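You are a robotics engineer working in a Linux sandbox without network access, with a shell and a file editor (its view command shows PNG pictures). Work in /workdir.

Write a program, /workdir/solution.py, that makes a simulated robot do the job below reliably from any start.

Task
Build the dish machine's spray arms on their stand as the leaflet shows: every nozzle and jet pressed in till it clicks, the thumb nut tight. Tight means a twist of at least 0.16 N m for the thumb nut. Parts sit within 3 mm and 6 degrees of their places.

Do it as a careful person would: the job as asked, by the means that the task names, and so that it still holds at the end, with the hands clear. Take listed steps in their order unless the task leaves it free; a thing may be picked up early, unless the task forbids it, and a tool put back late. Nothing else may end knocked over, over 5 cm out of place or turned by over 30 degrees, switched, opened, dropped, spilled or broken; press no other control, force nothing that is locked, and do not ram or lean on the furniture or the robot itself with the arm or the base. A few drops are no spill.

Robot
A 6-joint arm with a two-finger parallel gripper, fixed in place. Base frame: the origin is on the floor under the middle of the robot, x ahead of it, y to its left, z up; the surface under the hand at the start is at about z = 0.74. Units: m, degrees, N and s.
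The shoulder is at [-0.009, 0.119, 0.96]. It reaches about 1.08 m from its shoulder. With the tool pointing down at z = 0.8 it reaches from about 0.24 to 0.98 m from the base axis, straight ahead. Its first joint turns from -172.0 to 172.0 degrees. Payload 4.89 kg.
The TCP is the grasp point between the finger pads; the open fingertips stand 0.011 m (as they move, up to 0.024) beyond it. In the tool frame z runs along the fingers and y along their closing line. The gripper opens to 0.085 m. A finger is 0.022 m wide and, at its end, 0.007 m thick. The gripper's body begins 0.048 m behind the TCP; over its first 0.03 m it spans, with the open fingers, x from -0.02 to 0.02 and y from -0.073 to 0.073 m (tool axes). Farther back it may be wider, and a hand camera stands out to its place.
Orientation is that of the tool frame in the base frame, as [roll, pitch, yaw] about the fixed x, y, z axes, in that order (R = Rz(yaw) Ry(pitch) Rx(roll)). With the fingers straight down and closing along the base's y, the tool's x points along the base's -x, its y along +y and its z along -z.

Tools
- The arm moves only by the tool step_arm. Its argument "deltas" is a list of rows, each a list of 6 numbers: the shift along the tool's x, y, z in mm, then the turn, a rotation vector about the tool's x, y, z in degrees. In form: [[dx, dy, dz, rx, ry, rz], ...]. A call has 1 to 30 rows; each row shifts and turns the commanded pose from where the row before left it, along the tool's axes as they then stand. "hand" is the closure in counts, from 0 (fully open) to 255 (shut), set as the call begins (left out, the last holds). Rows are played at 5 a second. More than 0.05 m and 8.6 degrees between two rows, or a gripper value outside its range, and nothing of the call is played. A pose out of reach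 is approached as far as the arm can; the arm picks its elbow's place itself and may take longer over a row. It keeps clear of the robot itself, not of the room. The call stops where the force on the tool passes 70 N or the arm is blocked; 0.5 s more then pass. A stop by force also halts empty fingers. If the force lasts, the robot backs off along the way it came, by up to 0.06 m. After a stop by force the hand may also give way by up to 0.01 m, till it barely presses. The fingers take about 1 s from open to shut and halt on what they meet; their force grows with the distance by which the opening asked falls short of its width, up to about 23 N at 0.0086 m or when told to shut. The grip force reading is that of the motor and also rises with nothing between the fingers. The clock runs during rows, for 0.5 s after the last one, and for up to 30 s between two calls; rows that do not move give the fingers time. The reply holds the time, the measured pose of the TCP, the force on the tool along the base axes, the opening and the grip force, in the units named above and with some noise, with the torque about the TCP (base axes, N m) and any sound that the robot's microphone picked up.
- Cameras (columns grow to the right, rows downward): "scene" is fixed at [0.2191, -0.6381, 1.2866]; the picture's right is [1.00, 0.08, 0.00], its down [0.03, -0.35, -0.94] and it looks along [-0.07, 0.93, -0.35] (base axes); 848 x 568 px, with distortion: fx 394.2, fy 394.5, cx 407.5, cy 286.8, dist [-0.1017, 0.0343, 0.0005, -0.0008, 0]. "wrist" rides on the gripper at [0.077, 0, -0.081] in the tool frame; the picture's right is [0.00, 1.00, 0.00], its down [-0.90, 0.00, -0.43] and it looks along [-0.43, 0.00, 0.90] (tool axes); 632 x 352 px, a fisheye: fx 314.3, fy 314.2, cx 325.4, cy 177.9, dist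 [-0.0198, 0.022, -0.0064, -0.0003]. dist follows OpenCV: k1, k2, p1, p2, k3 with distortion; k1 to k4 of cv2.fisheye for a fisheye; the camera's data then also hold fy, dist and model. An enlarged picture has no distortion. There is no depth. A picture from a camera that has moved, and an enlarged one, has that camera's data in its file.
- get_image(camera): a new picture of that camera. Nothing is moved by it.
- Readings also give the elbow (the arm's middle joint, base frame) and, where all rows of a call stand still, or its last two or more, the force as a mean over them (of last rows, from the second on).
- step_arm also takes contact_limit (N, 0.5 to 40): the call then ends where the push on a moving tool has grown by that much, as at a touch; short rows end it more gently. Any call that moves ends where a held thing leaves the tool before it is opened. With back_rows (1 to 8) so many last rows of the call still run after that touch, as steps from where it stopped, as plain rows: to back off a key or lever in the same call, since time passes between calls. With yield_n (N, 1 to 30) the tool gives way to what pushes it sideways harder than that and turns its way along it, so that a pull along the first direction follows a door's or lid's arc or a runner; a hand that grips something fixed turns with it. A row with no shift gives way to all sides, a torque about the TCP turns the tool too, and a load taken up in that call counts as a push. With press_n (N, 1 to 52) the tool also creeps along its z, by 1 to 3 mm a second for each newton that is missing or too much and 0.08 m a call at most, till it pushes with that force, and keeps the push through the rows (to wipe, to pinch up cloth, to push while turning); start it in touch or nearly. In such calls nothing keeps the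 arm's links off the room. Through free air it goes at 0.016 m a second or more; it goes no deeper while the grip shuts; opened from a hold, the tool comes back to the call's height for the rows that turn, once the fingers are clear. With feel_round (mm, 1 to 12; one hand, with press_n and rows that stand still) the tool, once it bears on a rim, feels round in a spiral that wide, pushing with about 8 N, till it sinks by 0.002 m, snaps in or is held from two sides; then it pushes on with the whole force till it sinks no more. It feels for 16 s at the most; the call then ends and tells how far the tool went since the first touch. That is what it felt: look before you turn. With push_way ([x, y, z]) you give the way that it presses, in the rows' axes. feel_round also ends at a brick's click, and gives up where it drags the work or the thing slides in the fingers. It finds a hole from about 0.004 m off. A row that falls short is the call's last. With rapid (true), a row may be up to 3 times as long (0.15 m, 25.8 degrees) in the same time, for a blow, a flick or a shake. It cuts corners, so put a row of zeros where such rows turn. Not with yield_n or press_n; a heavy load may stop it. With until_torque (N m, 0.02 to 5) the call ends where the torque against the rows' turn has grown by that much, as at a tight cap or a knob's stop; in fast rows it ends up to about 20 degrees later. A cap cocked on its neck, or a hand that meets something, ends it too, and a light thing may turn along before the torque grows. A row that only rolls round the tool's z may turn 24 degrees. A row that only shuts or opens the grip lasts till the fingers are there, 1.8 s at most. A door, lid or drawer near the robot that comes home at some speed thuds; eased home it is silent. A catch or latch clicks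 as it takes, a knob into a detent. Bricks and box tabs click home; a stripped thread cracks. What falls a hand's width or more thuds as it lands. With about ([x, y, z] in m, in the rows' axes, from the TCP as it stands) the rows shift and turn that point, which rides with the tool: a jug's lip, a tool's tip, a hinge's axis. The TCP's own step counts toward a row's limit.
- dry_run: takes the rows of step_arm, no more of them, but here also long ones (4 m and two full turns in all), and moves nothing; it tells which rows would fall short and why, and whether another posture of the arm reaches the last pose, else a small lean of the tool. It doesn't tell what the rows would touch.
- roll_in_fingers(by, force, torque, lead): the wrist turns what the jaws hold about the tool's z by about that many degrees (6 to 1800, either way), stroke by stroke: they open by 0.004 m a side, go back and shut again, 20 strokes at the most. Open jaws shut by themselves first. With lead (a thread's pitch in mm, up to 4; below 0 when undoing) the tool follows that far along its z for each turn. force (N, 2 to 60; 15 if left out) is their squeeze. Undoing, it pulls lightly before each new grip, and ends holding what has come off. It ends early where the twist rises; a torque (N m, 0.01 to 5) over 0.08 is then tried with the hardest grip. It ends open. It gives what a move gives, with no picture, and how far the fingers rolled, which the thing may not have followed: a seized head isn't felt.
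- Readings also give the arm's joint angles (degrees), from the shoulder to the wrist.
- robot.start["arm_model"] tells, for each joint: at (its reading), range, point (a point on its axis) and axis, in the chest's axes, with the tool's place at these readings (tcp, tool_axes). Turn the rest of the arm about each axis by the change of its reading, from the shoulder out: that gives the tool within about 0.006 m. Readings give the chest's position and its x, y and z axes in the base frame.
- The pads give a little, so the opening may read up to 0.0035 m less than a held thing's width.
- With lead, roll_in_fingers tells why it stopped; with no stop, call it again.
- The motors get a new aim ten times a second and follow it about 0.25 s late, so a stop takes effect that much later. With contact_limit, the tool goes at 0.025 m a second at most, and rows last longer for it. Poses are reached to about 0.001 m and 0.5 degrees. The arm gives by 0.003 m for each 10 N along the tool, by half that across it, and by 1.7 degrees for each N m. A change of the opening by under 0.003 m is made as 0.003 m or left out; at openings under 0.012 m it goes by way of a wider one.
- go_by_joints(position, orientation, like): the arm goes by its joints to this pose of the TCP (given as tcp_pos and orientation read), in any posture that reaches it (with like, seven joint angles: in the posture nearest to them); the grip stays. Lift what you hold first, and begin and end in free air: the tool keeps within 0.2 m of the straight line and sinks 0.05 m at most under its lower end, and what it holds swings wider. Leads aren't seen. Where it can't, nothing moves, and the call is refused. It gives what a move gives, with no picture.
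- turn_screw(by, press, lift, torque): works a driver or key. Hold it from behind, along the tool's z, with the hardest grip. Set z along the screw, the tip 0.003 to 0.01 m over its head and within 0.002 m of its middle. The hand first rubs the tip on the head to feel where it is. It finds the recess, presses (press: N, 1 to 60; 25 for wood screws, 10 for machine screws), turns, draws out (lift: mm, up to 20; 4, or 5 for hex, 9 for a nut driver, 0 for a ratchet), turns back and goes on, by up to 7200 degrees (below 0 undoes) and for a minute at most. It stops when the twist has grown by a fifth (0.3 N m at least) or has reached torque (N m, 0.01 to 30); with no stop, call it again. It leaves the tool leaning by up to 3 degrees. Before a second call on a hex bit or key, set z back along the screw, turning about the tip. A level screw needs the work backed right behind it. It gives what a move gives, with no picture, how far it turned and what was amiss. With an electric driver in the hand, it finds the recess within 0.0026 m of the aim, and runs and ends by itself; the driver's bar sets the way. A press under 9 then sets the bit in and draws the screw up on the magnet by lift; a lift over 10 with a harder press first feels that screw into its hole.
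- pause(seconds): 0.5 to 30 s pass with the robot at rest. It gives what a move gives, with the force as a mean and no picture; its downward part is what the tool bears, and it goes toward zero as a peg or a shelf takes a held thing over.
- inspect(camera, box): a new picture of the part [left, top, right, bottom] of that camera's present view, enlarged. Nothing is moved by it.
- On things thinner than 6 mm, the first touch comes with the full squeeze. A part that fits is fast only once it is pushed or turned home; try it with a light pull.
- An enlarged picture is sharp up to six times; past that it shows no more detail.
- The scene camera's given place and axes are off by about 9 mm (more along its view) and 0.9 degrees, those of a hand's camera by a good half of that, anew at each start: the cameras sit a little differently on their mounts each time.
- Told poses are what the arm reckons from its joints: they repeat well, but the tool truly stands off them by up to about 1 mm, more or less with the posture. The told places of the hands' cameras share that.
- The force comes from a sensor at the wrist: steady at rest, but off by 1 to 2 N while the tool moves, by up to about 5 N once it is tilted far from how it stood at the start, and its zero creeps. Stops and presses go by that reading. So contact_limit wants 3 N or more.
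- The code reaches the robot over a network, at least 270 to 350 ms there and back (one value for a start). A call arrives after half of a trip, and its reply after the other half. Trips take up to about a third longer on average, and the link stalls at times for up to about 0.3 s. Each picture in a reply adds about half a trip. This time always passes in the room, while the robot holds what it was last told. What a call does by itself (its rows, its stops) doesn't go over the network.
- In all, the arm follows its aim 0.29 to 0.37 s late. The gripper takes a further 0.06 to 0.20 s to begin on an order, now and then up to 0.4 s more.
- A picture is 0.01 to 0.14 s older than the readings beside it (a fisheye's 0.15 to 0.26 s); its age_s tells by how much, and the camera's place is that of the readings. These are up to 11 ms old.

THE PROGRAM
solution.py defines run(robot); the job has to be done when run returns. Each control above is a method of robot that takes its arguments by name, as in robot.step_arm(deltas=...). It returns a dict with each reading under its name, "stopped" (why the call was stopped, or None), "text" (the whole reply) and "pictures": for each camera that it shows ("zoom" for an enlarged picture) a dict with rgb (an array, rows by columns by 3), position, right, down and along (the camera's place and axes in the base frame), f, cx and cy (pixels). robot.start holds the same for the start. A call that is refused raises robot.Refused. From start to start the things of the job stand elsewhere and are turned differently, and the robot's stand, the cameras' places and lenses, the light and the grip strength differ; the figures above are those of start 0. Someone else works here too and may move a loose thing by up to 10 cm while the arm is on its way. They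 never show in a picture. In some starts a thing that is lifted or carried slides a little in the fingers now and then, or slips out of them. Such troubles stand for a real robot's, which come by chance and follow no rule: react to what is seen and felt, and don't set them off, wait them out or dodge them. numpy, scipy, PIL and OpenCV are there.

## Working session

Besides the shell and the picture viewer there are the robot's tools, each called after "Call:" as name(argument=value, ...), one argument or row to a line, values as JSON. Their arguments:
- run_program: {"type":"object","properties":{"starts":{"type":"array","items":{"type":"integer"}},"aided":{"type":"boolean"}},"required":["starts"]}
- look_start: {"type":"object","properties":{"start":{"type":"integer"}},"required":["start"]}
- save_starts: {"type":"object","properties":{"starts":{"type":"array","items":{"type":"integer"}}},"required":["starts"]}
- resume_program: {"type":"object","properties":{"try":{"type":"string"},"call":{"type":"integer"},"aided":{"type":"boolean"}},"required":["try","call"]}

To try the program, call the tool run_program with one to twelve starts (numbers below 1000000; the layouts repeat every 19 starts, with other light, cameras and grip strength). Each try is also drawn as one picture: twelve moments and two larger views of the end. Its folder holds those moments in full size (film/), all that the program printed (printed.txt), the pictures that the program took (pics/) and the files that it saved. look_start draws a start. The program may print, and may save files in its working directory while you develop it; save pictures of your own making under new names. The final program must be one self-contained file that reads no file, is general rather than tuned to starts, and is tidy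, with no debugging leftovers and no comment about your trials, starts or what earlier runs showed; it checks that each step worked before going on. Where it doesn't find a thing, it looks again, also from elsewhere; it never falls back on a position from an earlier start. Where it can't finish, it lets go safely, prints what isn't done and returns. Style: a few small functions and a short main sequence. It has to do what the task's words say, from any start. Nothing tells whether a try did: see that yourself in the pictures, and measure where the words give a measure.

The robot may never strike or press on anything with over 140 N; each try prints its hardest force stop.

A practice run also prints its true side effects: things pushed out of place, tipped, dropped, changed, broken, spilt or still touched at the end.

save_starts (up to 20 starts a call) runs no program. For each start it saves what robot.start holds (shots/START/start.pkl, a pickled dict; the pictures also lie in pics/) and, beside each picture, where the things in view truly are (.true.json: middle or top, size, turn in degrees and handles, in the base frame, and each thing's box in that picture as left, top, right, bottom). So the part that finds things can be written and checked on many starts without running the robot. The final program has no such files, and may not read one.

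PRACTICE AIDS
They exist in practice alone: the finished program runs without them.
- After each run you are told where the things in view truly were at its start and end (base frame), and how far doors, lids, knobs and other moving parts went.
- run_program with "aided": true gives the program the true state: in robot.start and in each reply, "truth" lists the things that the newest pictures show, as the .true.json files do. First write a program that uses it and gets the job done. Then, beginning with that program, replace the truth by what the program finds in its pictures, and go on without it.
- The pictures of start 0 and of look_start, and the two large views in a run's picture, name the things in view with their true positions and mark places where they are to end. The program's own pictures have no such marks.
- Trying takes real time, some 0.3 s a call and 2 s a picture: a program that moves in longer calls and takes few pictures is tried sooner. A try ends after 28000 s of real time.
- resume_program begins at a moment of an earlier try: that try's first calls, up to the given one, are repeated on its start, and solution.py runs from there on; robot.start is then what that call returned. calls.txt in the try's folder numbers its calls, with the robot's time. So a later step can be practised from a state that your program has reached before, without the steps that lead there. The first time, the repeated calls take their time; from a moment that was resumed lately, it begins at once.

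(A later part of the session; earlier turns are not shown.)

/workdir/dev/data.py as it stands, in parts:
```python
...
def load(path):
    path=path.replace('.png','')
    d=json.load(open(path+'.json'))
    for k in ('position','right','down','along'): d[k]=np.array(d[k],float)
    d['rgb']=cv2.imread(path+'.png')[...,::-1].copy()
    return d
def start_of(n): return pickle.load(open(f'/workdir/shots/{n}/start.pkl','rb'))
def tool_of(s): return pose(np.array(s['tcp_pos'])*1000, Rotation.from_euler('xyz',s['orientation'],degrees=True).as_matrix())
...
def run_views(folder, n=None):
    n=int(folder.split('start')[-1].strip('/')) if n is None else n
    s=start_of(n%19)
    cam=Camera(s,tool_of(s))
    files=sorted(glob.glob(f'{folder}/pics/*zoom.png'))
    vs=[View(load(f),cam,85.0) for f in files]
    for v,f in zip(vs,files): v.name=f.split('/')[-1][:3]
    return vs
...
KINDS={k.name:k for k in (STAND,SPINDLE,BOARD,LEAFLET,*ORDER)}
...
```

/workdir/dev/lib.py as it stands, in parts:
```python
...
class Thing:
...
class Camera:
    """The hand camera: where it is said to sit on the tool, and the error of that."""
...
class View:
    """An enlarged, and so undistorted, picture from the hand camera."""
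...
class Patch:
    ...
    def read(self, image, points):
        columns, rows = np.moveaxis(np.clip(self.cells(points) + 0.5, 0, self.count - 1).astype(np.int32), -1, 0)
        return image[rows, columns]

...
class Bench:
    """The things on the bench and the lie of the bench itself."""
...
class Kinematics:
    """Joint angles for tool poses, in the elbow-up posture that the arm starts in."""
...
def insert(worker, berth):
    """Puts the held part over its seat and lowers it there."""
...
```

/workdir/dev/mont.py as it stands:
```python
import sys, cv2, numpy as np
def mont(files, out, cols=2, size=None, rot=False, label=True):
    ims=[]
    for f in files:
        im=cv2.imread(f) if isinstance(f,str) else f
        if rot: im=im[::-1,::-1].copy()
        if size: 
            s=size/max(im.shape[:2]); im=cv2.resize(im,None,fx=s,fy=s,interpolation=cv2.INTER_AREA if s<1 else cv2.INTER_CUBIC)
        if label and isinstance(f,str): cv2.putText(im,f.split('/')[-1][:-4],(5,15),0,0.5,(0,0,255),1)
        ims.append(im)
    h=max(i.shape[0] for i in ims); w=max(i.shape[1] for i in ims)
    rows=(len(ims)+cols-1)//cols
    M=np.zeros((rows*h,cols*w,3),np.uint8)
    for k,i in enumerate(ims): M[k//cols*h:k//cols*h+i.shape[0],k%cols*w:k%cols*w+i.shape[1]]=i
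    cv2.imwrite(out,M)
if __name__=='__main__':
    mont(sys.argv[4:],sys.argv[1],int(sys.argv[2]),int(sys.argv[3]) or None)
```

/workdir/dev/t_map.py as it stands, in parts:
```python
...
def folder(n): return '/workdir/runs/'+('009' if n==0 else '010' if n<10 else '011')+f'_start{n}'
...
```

View /workdir/v/a.png

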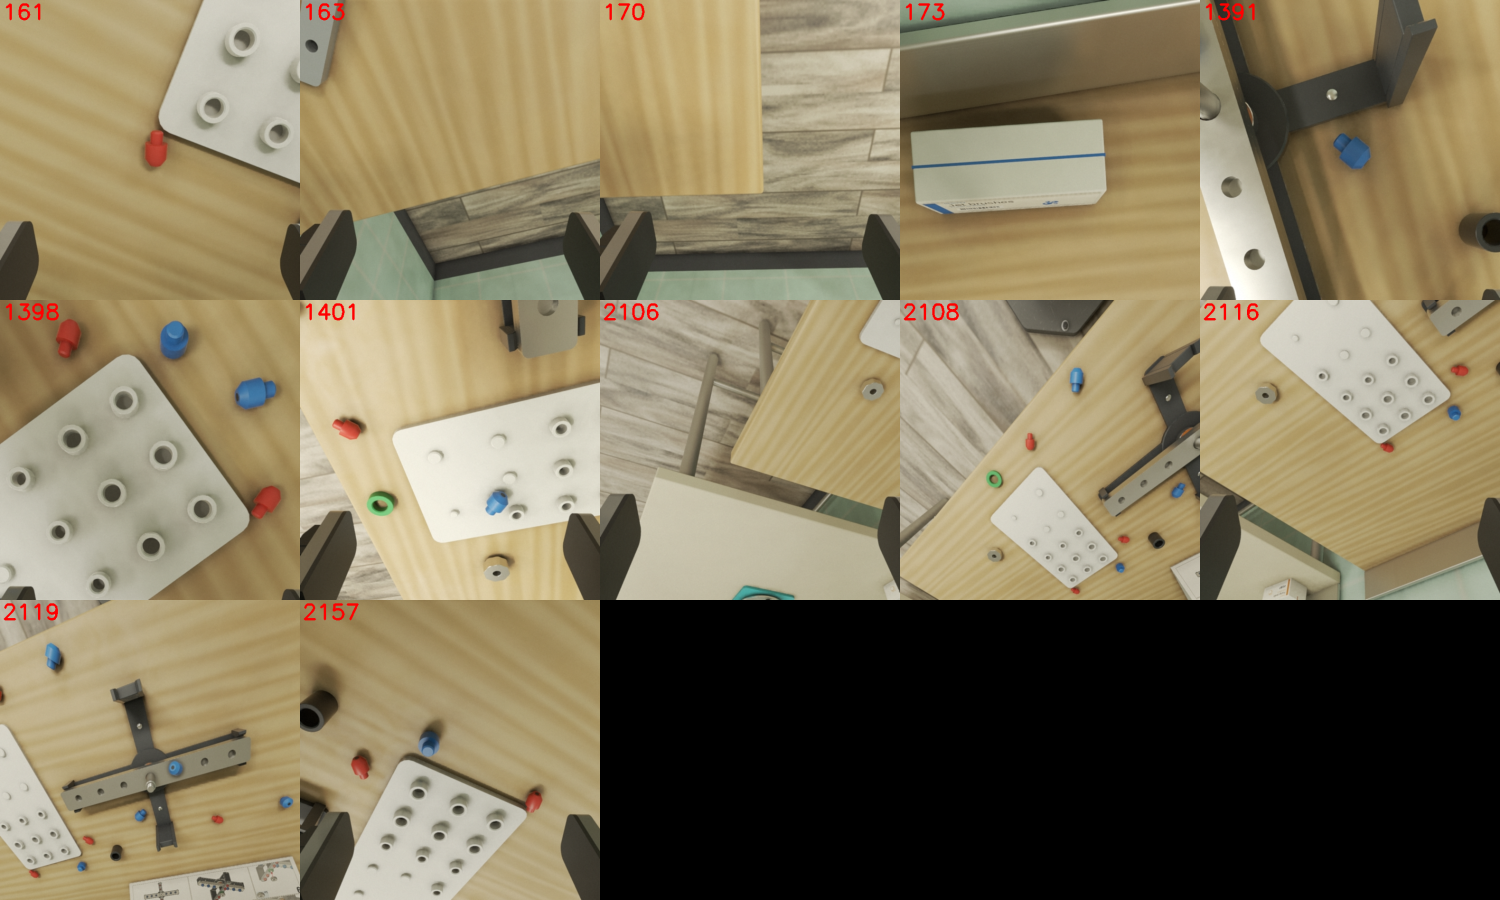

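```bash
cd /workdir; sed -i "s|files=sorted(glob.glob(f'{folder}/pics/\*zoom.png'))|files=sorted(glob.glob(f'{folder}/pics/*zoom.png'),key=lambda f:int(f.split('/')[-1].split('_')[0]))|" dev/data.py; python3 - <<'EOF'
import re
s=open('/workdir/dev/data.py').read()
s+='''
class Run:
    """lazy access to a run's views and states by call number"""
    def __init__(self,folder):
        self.folder=folder=glob.glob(f'/workdir/runs/{folder}')[0]; n=int(folder.split('start')[-1])
        self.start=start_of(n%19); self.cam=Camera(self.start,tool_of(self.start))
        files=sorted(glob.glob(f'{folder}/pics/*zoom.png'),key=lambda f:int(f.split('/')[-1].split('_')[0]))
        self.files=dict(zip([int(l.split()[0]) for l in open(folder+'/calls.txt') if 'inspect' in l],files))
        self.cam.error,self.cam.gain,self.top,self.ground,_=pickle.load(open(folder+'/bench.pkl','rb'))
        self.states=pickle.load(open(folder+'/states.pkl','rb')); self.kin=Kinematics(self.start)
    def state(self,c): return self.states[min(k for k in self.states if k>=c)]
    def before(self,c): return self.states[max(k for k in self.states if k<c)]
    def view(self,c):
        c=max(k for k in self.files if k<=c); return View(load(self.files[c]),self.cam,self.state(c)['opening'])
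    def bench(self,c,before=True):
        things=[Thing(KINDS[a],b,s) for a,b,s in (self.before(c) if before else self.state(c))['things']]
        b=Bench(things[0]); b.top,b.bare,b.ground,b.things=np.minimum(self.top,1),np.maximum(self.top-1,0),self.ground,things
        return b
    def pic(self,c):
        im=self.view(c).rgb[...,::-1].copy(); cv2.putText(im,str(c),(5,40),0,1.3,(0,0,255),3); return im
    def calls(self,a,b): return [c for c in self.files if a<=c<=b]
np.set_printoptions(precision=1,suppress=True,linewidth=200)
'''
open('/workdir/dev/data.py','w').write(s)
EOF
python3 - <<'EOF'
import sys; sys.path.insert(0,'/workdir/dev')
from data import *
r=Run('026_start42')
mont([r.pic(c) for c in (161,163,170,173,1391,1398,1401,2108,2116,2157)],'v/a.png',5,300)
EOF
```

```text
(no output)
```

View /workdir/v/a.png

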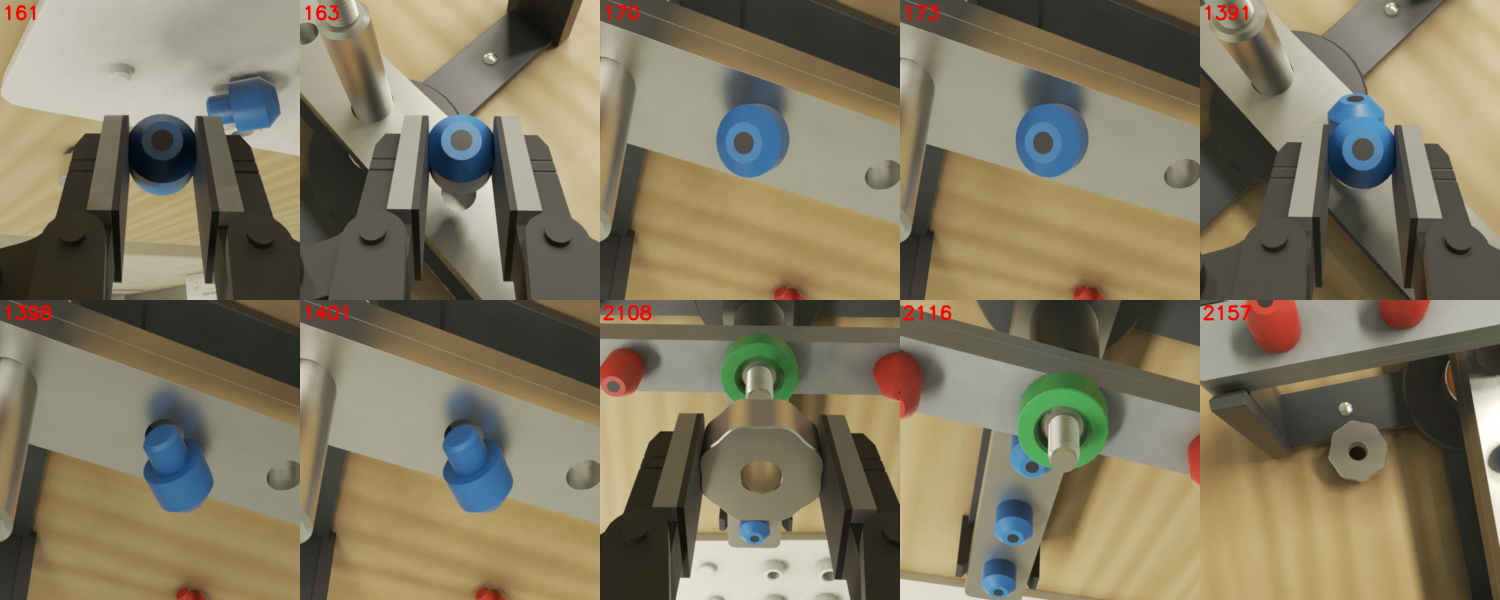

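```bash
cd /workdir && ls && wc -l dev/src/*.py && cat dev/build.sh
```

```text
__pycache__
dev
pics
runs
shots
solution.py
start0
v
  110 dev/src/00_head.py
  184 dev/src/10_shapes.py
  228 dev/src/20_vision.py
  160 dev/src/30_detect.py
  157 dev/src/35_bench.py
  145 dev/src/40_arm.py
   94 dev/src/50_plan.py
  197 dev/src/55_grip.py
  203 dev/src/60_job.py
  352 dev/src/70_handle.py
 1830 total
#!/bin/bash
# build.sh [tail.py ...] : solution.py = src + tails ; dev/lib.py = src
cd /workdir; cat dev/src/*.py > dev/lib.py; cat dev/lib.py "$@" > solution.py; python3 -m py_compile solution.py
```

```bash
cd /workdir && cat dev/src/00_head.py dev/src/10_shapes.py dev/src/20_vision.py
```

```text
"""Builds the dish machine's spray arms on their stand.

The hand camera maps the bench and is calibrated on the stand. Each part is measured by fitting
its known shape to the edges in a picture, gripped from a direction that is clear, measured again
in the hand, seated and checked. Lengths are in mm, angles in degrees and poses are 4 x 4 matrices.
"""
import re
from contextlib import suppress
from dataclasses import dataclass, field, replace
from functools import cached_property, lru_cache
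from itertools import islice, product

import cv2
import numpy as np
from scipy.linalg import block_diag
from scipy.spatial.transform import Rotation

X, Y, Z = np.eye(3)
BENCH_LEVEL = 740.0


class Trouble(Exception):
    """A step did not work out."""


# ---------------------------------------------------------------- geometry

def unit(v):
    return v / np.maximum(np.linalg.norm(v, axis=-1, keepdims=True), 1e-9)


def dot(a, b):
    return np.sum(a * b, axis=-1)


def turn(axis, degrees):
    """The rotation about an axis; either may be an array of many."""
    return Rotation.from_rotvec(np.asarray(degrees, float)[..., None] * axis, degrees=True).as_matrix()


def angle_between(a, b):
    return np.degrees(np.arccos(np.clip(dot(unit(a), unit(b)), -1, 1)))


def swing(a, b):
    """The shortest rotation that takes direction a to direction b."""
    axis = np.cross(a, b)
    if np.linalg.norm(axis) < 1e-6:
        axis = np.cross(a, X if abs(a[0]) < 0.9 else Y)
    return turn(unit(axis), angle_between(a, b))


def pose(place=(0, 0, 0), rotation=np.eye(3)):
    place, rotation = np.asarray(place, float), np.asarray(rotation, float)
    T = np.zeros(np.broadcast_shapes(place.shape[:-1], rotation.shape[:-2]) + (4, 4))
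    T[..., :3, :3], T[..., :3, 3], T[..., 3, 3] = rotation, place, 1
    return T


def flat_pose(place, heading):
    return pose(place, turn(Z, heading))


def aimed(place, heading, lean):
    """A tool pose whose fingers lean from straight down toward a heading, with the camera behind them."""
    return pose(place, turn(Z, heading) @ turn(Y, -np.asarray(lean, float)) @ np.diag([-1.0, 1, -1]))


def between(first, last, share):
    """The pose that share of the way from the first to the last."""
    way = Rotation.from_matrix(first[:3, :3].T @ last[:3, :3]).as_rotvec()
    return pose((1 - share) * first[:3, 3] + share * last[:3, 3],
                first[:3, :3] @ Rotation.from_rotvec(share * way).as_matrix())


def heading_of(v):
    return np.degrees(np.arctan2(v[..., 1], v[..., 0]))


def shifted(T, by):
    return pose(T[..., :3, 3] + by, T[..., :3, :3])


def apply(T, points):
    """The points (one, or rows of them) carried by a pose, or by each of many poses."""
    points = np.asarray(points)
    place = T[..., :3, 3] if points.ndim == 1 else T[..., None, :3, 3]
    return points @ np.swapaxes(T[..., :3, :3], -1, -2) + place


def inverse(T):
    return np.linalg.inv(T)


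def grid(*values):
    """One column for each list of values, with a row for every combination."""
    return [column.ravel() for column in np.meshgrid(*values, indexing="ij")]


def disc(radius):
    size = 2 * int(round(radius)) + 1
    return cv2.getStructuringElement(cv2.MORPH_ELLIPSE, (size, size))


def fill(image, corners, value):
    """Paints the convex hull of the corners."""
    corners = np.round(np.clip(corners, -2e4, 2e4) * 16).astype(np.int32)
    cv2.fillConvexPoly(image, cv2.convexHull(corners), value, cv2.LINE_8, 4)


# ---------------------------------------------------------------- the kit and the gripper

def box(xs, ys, zs):
    return np.array(list(product(xs, ys, zs)), float)


def ring(radius, z, x=0.0, y=0.0, count=40):
    angles = np.linspace(0, 2 * np.pi, count, endpoint=False)
    return np.stack([x + radius * np.cos(angles), y + radius * np.sin(angles), np.full(count, z)], 1)


def turned(*profile, x=0.0, y=0.0):
    """A convex body of revolution through the given (radius, height) pairs."""
    return np.vstack([ring(radius, z, x, y) for radius, z in profile])


def rounded(half_x, half_y, radius, z):
    corner = ring(radius, z, count=24) @ turn(Z, 7.5).T
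    return corner + np.sign(corner) * [half_x - radius, half_y - radius, 0]


@dataclass(eq=False)
class Kind:
    """What all things of one sort share. The origin is under the middle and z is up."""
    name: str
    solids: list                                # convex pieces, each given by its corners
    marks: list = field(default_factory=list)   # closed lines that show as edges
    tint: str = None                            # the picture layer in which the outline shows
    width: float = 0.0                          # across the faces to grip
    band: tuple = (0.0, 0.0)                    # the heights between which those faces run
    faces: int = 0                              # how many ways it can be gripped; 0 if round
    count: int = 1
    seat: float = 0.0                           # the height of its origin on the finished stand
    holes: tuple = ()                           # where an arm takes its plugs
    plate: list = None                          # flat pieces that make up its figure from above

    @property
    def height(self):
        return max(solid[:, 2].max() for solid in self.solids)

    @property
    def middle(self):
        return Z * np.mean(self.band)


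def plug_kind(name, tint, count, seat, stem, head, tip):
    """A nozzle or jet from the (radius, top) of its stem, its head and its tip."""
    solids = [turned((stem[0] - 1.2, 0), (stem[0], 1.2), stem), turned((head[0], stem[1]), head, tip)]
    return Kind(name, solids, [ring(0.55 * tip[0], tip[1])], tint, 2 * head[0], (stem[1], head[1]), 0, count, seat)


def ring_kind(name, tint, radius, height, seat):
    body = turned((radius - 0.6, 0), (radius, 0.6), (radius, height - 0.6), (radius - 0.6, height))
    return Kind(name, [body], [ring(8.4, height), ring(radius - 0.3, height)], tint, 2 * radius, (0, height), seat=seat)


def arm_kind(name, size, holes, hole_radius, seat):
    length, width, height = size
    top, holes = rounded(length / 2, width / 2, 5, height), holes + tuple(-x for x in holes)
    marks = [top, ring(8.6, height)] + [ring(hole_radius, height, x) for x in holes]
    return Kind(name, [np.vstack([top, top * [1, 1, 0]])], marks, None, width, (0, height), 2, 1, seat, holes,
                [top])


def nut_kind():
    top = ring(1, 18, count=64)
    top[:, :2] *= 16.55 - 0.45 * np.cos(np.radians(8 * heading_of(top)))[:, None]
    return Kind("thumb nut", [np.vstack([top, top * [1, 1, 0]])], [top, ring(5.4, 18)], None, 32.2, (0, 18), 8,
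                seat=111)


def stand_kind():
    solids = [box((-172, 172), (-22, 22), (0.9, 6)), box((-16, 16), (-127.5, 127.5), (0.9, 6)),
              turned((40, 0.9), (40, 7), (39, 8)), turned((18.1, 8), (18.1, 20))]
    for s in (1, -1):
        solids += [box((s * 154, s * 166), (-19.5, 19.5), (6, 30)), box((-13.5, 13.5), (s * 112, s * 124), (6, 86))]
        for t in (1, -1):
            solids += [box((s * 154, s * 166), (t * 19.5, t * 25.7), (6, 42.3)),
                       box((t * 13.5, t * 19.7), (s * 112, s * 124), (6, 98.5))]
    screws = [ring(4, 7.3, x, y) for x, y in ((110, 0), (-110, 0), (0, 75), (0, -75))]
    return Kind("stand", solids, [ring(18.1, 20)] + screws, "dark", plate=solids[:3])


def board_kind():
    top = rounded(142, 81, 12, 8)
    sockets = [(x, y, 10.2) for x in (67, 117) for y in (-49, 0, 49)]
    sockets += [(17, y, 8.7) for y in (-49, 0, 49)] + [(-37, -50, 8.7)]
    pegs = [(-38, -2, 6.5), (-42, 45, 6.5), (-106, -37, 4.5), (-107, 42, 6.5)]
    solids = [np.vstack([top, top * [1, 1, 0]])]
    solids += [turned((r, 8), (r, 17), x=x, y=y) for x, y, r in sockets]
    solids += [turned((r, 8), (r, 12), x=x, y=y) for x, y, r in pegs]
    return Kind("nozzle board", solids, [ring(r - 3.5, 17, x, y) for x, y, r in sockets], "white", plate=[top])


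def leaflet_kind():
    """The origin is in the middle of its foot, and it leans back along x."""
    strips = [box((x, x + 10), (-210, 210), (0,)) for x in range(0, 150, 10)]
    sheet = np.array([[0, -210, 2], [0, 210, 2], [148, 210, 258], [148, -210, 258]], float)
    solids = [np.vstack([strip, strip + np.outer(strip[:, 0] * 1.73 + 3, Z)]) for strip in strips]
    return Kind("leaflet", solids, [sheet], plate=[box((0, 40), (-210, 210), (0,))])


STAND, BOARD, LEAFLET, NUT = stand_kind(), board_kind(), leaflet_kind(), nut_kind()
SPINDLE = Kind("spindle", [turned((8, 20), (8, 107)), turned((5, 107), (5, 126))])
BEARING = ring_kind("thrust bearing", "orange", 17, 10, seat=20)
WASH_ARM = arm_kind("wash arm", (340, 36, 22), (50, 95, 140), 6.3, seat=30)
NOZZLE = plug_kind("wash nozzle", "blue", 6, 42, stem=(5.9, 10), head=(10, 22), tip=(5.2, 27))
SLEEVE = ring_kind("spacer sleeve", "dark", 13, 34, seat=52)
RINSE_ARM = arm_kind("rinse arm", (256, 24, 16), (55, 97), 4.9, seat=86)
JET = plug_kind("rinse jet", "red", 4, 93, stem=(4.3, 9), head=(8, 20), tip=(4.2, 25))
WASHER = ring_kind("top washer", "green", 15, 9, seat=102)
ORDER = (BEARING, WASH_ARM, NOZZLE, SLEEVE, RINSE_ARM, JET, WASHER, NUT)
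ARMS = (WASH_ARM, RINSE_ARM)
PLUGS = {NOZZLE: WASH_ARM, JET: RINSE_ARM}
SMALL = tuple(kind for kind in ORDER if kind not in ARMS)


@dataclass(eq=False)
class Thing:
    kind: Kind
    pose: np.ndarray
    seated: bool = False
    view: object = None                         # the picture it was last measured in
    quality: float = 0.0                        # how well its shape matched there
    tries: int = 0                              # how often the hand has gone for it

    @property
    def axis(self):
        return self.pose[:3, 2]

    @property
    def lies(self):
        return abs(self.axis[2]) < 0.7

    @property
    def middle(self):
        return apply(self.pose, self.kind.middle)

    @property
    def centre(self):
        return apply(self.pose, Z * self.kind.height / 2)

    @property
    def solids(self):
        return [apply(self.pose, solid) for solid in self.kind.solids]

    @property
    def top(self):
        return max(solid[:, 2].max() for solid in self.solids)


FULL_OPENING = 85.0
PAD_HALF = 11.0


def fingertip(opening):
    """How far the fingertips stand beyond the TCP; the linkage swings them out as it shuts."""
    return np.sqrt(57.5 ** 2 - (opening / 2 - 5.5) ** 2) - 34.3


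def finger_boxes(opening, shut):
    """The space that the fingers sweep from one opening to a smaller one."""
    inner, outer, tip = shut / 2, opening / 2, fingertip(shut)
    return [b for s in (1, -1) for b in (
        box((-PAD_HALF, PAD_HALF), (s * inner, s * (outer + 7)), (tip - 38, tip)),
        box((-8, 8), (s * (outer + 7), s * (outer + 13)), (tip - 38, tip - 8)),
        box((-19.5, 19.5), (s * inner, s * (outer + 33)), (-48, tip - 38)))]


BODY_BOXES = [box((-20, 20), (-73, 73), (-100, -48)), box((-36, 36), (-36, 36), (-190, -100)),
              box((40, 98), (-13, 13), (-115, -84)), box((-57, -35), (-21, 21), (-118, -78))]


def skin(solids, spacing):
    """Points over the faces of the solids' bounding boxes."""
    points = []
    for solid in solids:
        low, high = solid.min(0), solid.max(0)
        cloud = np.stack(grid(*[np.linspace(a, b, int(np.ceil((b - a) / spacing)) + 1)
                                for a, b in zip(low, high)]), 1)
        points.append(cloud[((cloud == low) | (cloud == high)).any(1)])
    return np.vstack(points).astype(np.float32)


# ---------------------------------------------------------------- pictures and shape fitting

WOOD_COLOUR = np.array([185.0, 160.0, 112.0])


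class Camera:
    """The hand camera: where it is said to sit on the tool, and the error of that."""

    def __init__(self, start, tool):
        self.lens = start["pictures"]["wrist"]
        self.on_tool = inverse(tool) @ self.told_pose(self.lens)
        self.error, self.gain = np.eye(4), np.ones(3)

    def balance(self, views):
        """Sets the colour gains so that the bench, the yellowest large thing in view, gets a set colour."""
        colours = np.vstack([cv2.blur(view.rgb, (7, 7)).reshape(-1, 3) for view in views]) + 4.0
        colours = colours[colours[:, 1] > 60]
        yellow = np.log(colours[:, 1] / colours[:, 2])
        self.gain = WOOD_COLOUR / np.median(colours[yellow > np.percentile(yellow, 96) - 0.1], 0)
        tint_layer.cache_clear()

    @staticmethod
    def told_pose(picture):
        axes = np.stack([picture["right"], picture["down"], picture["along"]], 1)
        return pose(np.array(picture["position"]) * 1000, Rotation.from_matrix(axes).as_matrix())

    def box_around(self, tool, target, half_width):
        """The part of the fisheye picture that shows the target and that much on each side."""
        ray = apply(inverse(tool @ self.on_tool), target)
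        rows, columns = self.lens["rgb"].shape[:2]
        u, v = unit(ray[:2]) * np.radians(angle_between(ray, Z)) * self.lens["f"] + [self.lens["cx"], self.lens["cy"]]
        half = min(np.arctan2(half_width, np.linalg.norm(ray)) * self.lens["f"], columns / 2 - 1)
        u, v = np.clip(u, half, columns - half), np.clip(v, 12, rows - 12)
        return [int(u - half), int(v - 12), int(u + half), int(v + 12)]


class View:
    """An enlarged, and so undistorted, picture from the hand camera."""

    def __init__(self, picture, camera, opening):
        self.camera, self.told, self.opening = camera, camera.told_pose(picture), opening
        self.rgb, self.f = picture["rgb"], picture["f"]
        self.centre = np.array([picture["cx"], picture["cy"]])
        self.tool = self.told @ inverse(camera.on_tool)
        self.size = np.array(self.rgb.shape[1::-1])

    @property
    def pose(self):
        return self.told @ self.camera.error

    @property
    def from_base(self):
        return inverse(self.pose)

    def project(self, points):
        local = apply(self.from_base, points)
        return self.centre + self.f * local[..., :2] / np.maximum(local[..., 2:], 5)

    def on_level(self, pixels, z):
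        """Where the rays through these pixels meet the height z."""
        flat = (np.asarray(pixels, float) - self.centre) / self.f
        rays = np.concatenate([flat, np.ones_like(flat[..., :1])], -1) @ self.pose[:3, :3].T
        return self.pose[:3, 3] + rays * (z - self.pose[2, 3]) / np.minimum(rays[..., 2:], -1e-3)

    def scale(self, point):
        """Pixels for each mm at that point."""
        return self.f / max(apply(self.from_base, point)[2], 5)

    def mask(self, solids, grow=0.0):
        image = np.zeros(self.rgb.shape[:2], np.uint8)
        for solid in solids:
            if (apply(self.from_base, solid)[:, 2] > 5).any():
                fill(image, self.project(solid), 1)
        return (cv2.dilate(image, disc(grow)) if grow >= 1 else image) > 0

    @cached_property
    def hand(self):
        """Where the gripper hides the bench."""
        half, tip = self.opening / 2, fingertip(self.opening)
        links = [np.vstack([box((-20, 20), (s * half, s * (half + 35)), (tip - 36,)),
                            box((-20, 20), (s * 6, s * 73), (-55,))]) for s in (1, -1)]
        solids = finger_boxes(self.opening, self.opening) + links + [box((-20, 20), (-73, 73), (-55, -46))]
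        return self.mask([apply(self.tool, solid) for solid in solids], min(self.f * 0.02, 25))

    def cover(self, things, z):
        """Where the gripper or one of the things hides what lies at the height z."""
        solids = [np.c_[solid[:, :2], np.maximum(solid[:, 2], z)]
                  for thing in things for solid in thing.solids if solid[:, 2].max() > z]
        return self.hand | self.mask(solids, 1 + self.f / 400)

    def shows(self, pixels, hidden=None, border=2):
        inside = ((pixels > border) & (pixels < self.size - 1 - border)).all(-1)
        if hidden is None:
            return inside
        u, v = np.moveaxis(np.clip(pixels, 0, self.size - 1).astype(int), -1, 0)
        return inside & ~hidden[v, u]

    def layer(self, tint):
        return tint_layer(self, tint)

    def stain(self, tint):
        """Which pixels have that tint."""
        red, green, blue = cv2.split(self.layer("log"))
        return {"blue": lambda: blue - red > 0.25,
                "red": lambda: red - green > np.maximum(0.36, 1.5 * (green - blue)),
                "green": lambda: np.minimum(green - red, green - blue) > 0.12,
                "orange": lambda: (red - green > 0.265 + 0.2 * (5 - red)) & (green - blue > red - green) & (red > 4.6),
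                "dark": lambda: (np.maximum(red, blue) < 4.75) | ((np.abs(red - blue) < 0.12) & (red < 5.1))}[tint]()


@lru_cache(maxsize=24)
def tint_layer(view, tint):
    """The picture as a layer that is high on things of one tint; "log" keeps all three colours."""
    rgb = cv2.GaussianBlur((view.rgb * view.camera.gain).astype(np.float32), (0, 0), 0.9)
    red, green, blue = cv2.split(rgb)
    return {"log": lambda: np.log(rgb + 12), "blue": lambda: (blue - red) / 120, "red": lambda: (red - green) / 100,
            "green": lambda: (green - red) / 90, "orange": lambda: (red - blue - 0.4 * green) / 100,
            "dark": lambda: -np.sqrt(red + green) / 5, "white": lambda: blue / 100,
            "wood": lambda: np.clip((np.log((green + 4) / (blue + 4)) - 0.21) / 0.04, -1, 1)}[tint]()


def trace(view, T, corners, spacing):
    """Points along a closed line of a thing's corners, with their pixels and the normals there."""
    loop = np.vstack([corners, corners[:1]])
    pixels = view.project(apply(T, loop))
    steps = np.diff(pixels, axis=0)
    run = np.r_[0, np.cumsum(np.linalg.norm(steps, axis=1) + 1e-6)]
    at = np.linspace(0, run[-1], max(int(run[-1] / spacing), 12), endpoint=False)
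    points = np.stack([np.interp(at, run, column) for column in loop.T], 1)
    normals = unit(steps[np.searchsorted(run, at, "right") - 1] @ [[0, -1], [1, 0]])
    return points, view.project(apply(T, points)), normals


def outline(view, kind, T, spacing):
    """Points on the silhouette of a thing, with their pixels and outward normals."""
    hulls, parts = [], []
    for solid in kind.solids:
        pixels = view.project(apply(T, solid))
        order = cv2.convexHull(pixels.astype(np.float32), returnPoints=False)[:, 0]
        normals = unit((np.roll(pixels[order], -1, 0) - pixels[order]) @ [[0, -1], [1, 0]])
        hulls.append((normals, dot(normals, pixels[order])))
        parts.append(trace(view, T, solid[order], spacing))
    points, pixels, normals = (np.vstack(column) for column in zip(*parts))
    outside = np.all([((pixels + 0.4 * normals) @ n.T - c).max(1) > 0 for n, c in hulls], 0)
    return points[outside], pixels[outside], normals[outside]


def edge_offsets(layer, pixels, normals, span):
    """How far along each normal the nearest strong edge lies, and how strong it is."""
    step = max(1.0, span / 10)
    ticks = np.arange(-np.ceil(span / step) - 2, np.ceil(span / step) + 3) * step
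    line = pixels[:, None] + ticks[:, None] * normals[:, None]
    sides = [line + side * (normals @ [[0, 1], [-1, 0]])[:, None] for side in (-2, 0, 2)]
    values = np.mean([cv2.remap(layer, side.astype(np.float32), None, cv2.INTER_LINEAR,
                                borderMode=cv2.BORDER_REPLICATE) for side in sides], 0)
    fall = values[:, :-2] - values[:, 2:]
    strength = np.linalg.norm(fall, axis=2) if fall.ndim == 3 else fall
    before, here, after = strength[:, :-2], strength[:, 1:-1], strength[:, 2:]
    peaks = here * (here >= before) * (here >= after) * np.exp(-0.7 * (ticks[2:-2] / span) ** 2)
    best = np.arange(len(pixels)), peaks.argmax(1)
    bend = np.maximum(2 * here[best] - before[best] - after[best], 1e-6)
    return ticks[2:-2][best[1]] + step * np.clip((after[best] - before[best]) / bend / 2, -1, 1), peaks[best]


def match_edges(view, kind, T, reach, hidden):
    """Pairs points of the shape with edges within reach: points, edge pixels, normals and weights."""
    scale = view.scale(T[:3, 3])
    span, spacing = max(reach * scale, 2.5), max(scale * 0.8, 4.0)
    lines = [(outline(view, kind, T, spacing), kind.tint)] if kind.tint else []
    if kind.marks and dot(T[:3, 2], unit(view.pose[:3, 3] - T[:3, 3])) > 0.3:
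        traced = [trace(view, T, mark, spacing / 2) for mark in kind.marks]
        lines.append(([np.vstack(column) for column in zip(*traced)], "log"))
    found = [np.zeros((0, 8))]
    for (points, pixels, normals), tint in lines:
        seen = view.shows(pixels, hidden)
        if seen.any():
            offsets, strength = edge_offsets(view.layer(tint), pixels[seen], normals[seen], span)
            edges = pixels[seen] + offsets[:, None] * normals[seen]
            found.append(np.c_[points[seen], edges, normals[seen], np.clip(strength / 0.1 - 0.3, 0, 1)])
    found = np.vstack(found)
    return found[:, :3], found[:, 3:5], found[:, 5:7], found[:, 7]


def misfit(view, T, centre, swell, match):
    """The points' distances from their edges in pixels, and how these change with the thing, camera and swell."""
    points, edges, normals, _ = match
    world, axes = apply(T, points), view.pose[:3, :3]
    local = apply(view.from_base, world)
    scale = view.f / local[:, 2]
    slope = np.c_[normals, -dot(normals, local[:, :2]) / local[:, 2]] * scale[:, None]
    pull = slope @ axes.T
    jacobian = np.c_[pull, np.cross(world - centre, pull), -slope, -np.cross(local, slope), scale]
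    return dot(view.project(world) - edges, normals) + swell * scale, jacobian


def fit(views, kind, T, doubt, reaches, hidden=None, up=Z, calibrate=False):
    """Fits a shape to pictures, from the pose T on. Returns the pose and the share of its edges found.

    doubt is how far T may be off: across and along the direction up, in tilt from it and in heading about it.
    The last unknown is the swell, by which blur and reflections move all edges outward.
    """
    hidden = hidden or [None] * len(views)
    side, height, tilt, heading = doubt
    mount = [12, 12, 12, 0.02, 0.02, 0.02] if calibrate else [1e-6] * 6
    axes = block_diag(swing(Z, up), swing(Z, up), np.eye(7))
    prior = axes * np.r_[side, side, height, np.radians([tilt, tilt, heading]), mount, 0.2] ** -2.0 @ axes.T
    moved, camera = np.zeros(13), views[0].camera
    for reach in reaches:
        matches = [match_edges(view, kind, T, reach, mask) for view, mask in zip(views, hidden)]
        for narrowing in (0.5, 0.25, 0.15):
            centre, normal, gradient = apply(T, kind.middle), prior.copy(), prior @ moved
            for view, match in zip(views, matches):
                error, jacobian = misfit(view, T, centre, moved[12], match)
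                width = max(reach * view.scale(centre) * narrowing, 0.6)
                weight = match[3] / (width ** 2 + error ** 2) * min(1.0, 60 / max(len(error), 1))
                normal += jacobian.T * weight @ jacobian
                gradient += jacobian.T @ (weight * error)
            step = -np.linalg.solve(normal, gradient)
            moved += step
            T = pose(centre + step[:3], Rotation.from_rotvec(step[3:6]).as_matrix()) @ shifted(T, -centre)
            if calibrate:
                camera.error = camera.error @ pose(step[6:9], Rotation.from_rotvec(step[9:12]).as_matrix())
    errors = [np.abs(misfit(view, T, centre, moved[12], match)[0]) / max(0.4 * view.scale(centre), 1.2)
              for view, match in zip(views, matches)]
    hits = np.concatenate([match[3] * (error < 1) for match, error in zip(matches, errors)])
    return T, (hits.mean() if len(hits) > 15 else 0.0)
```

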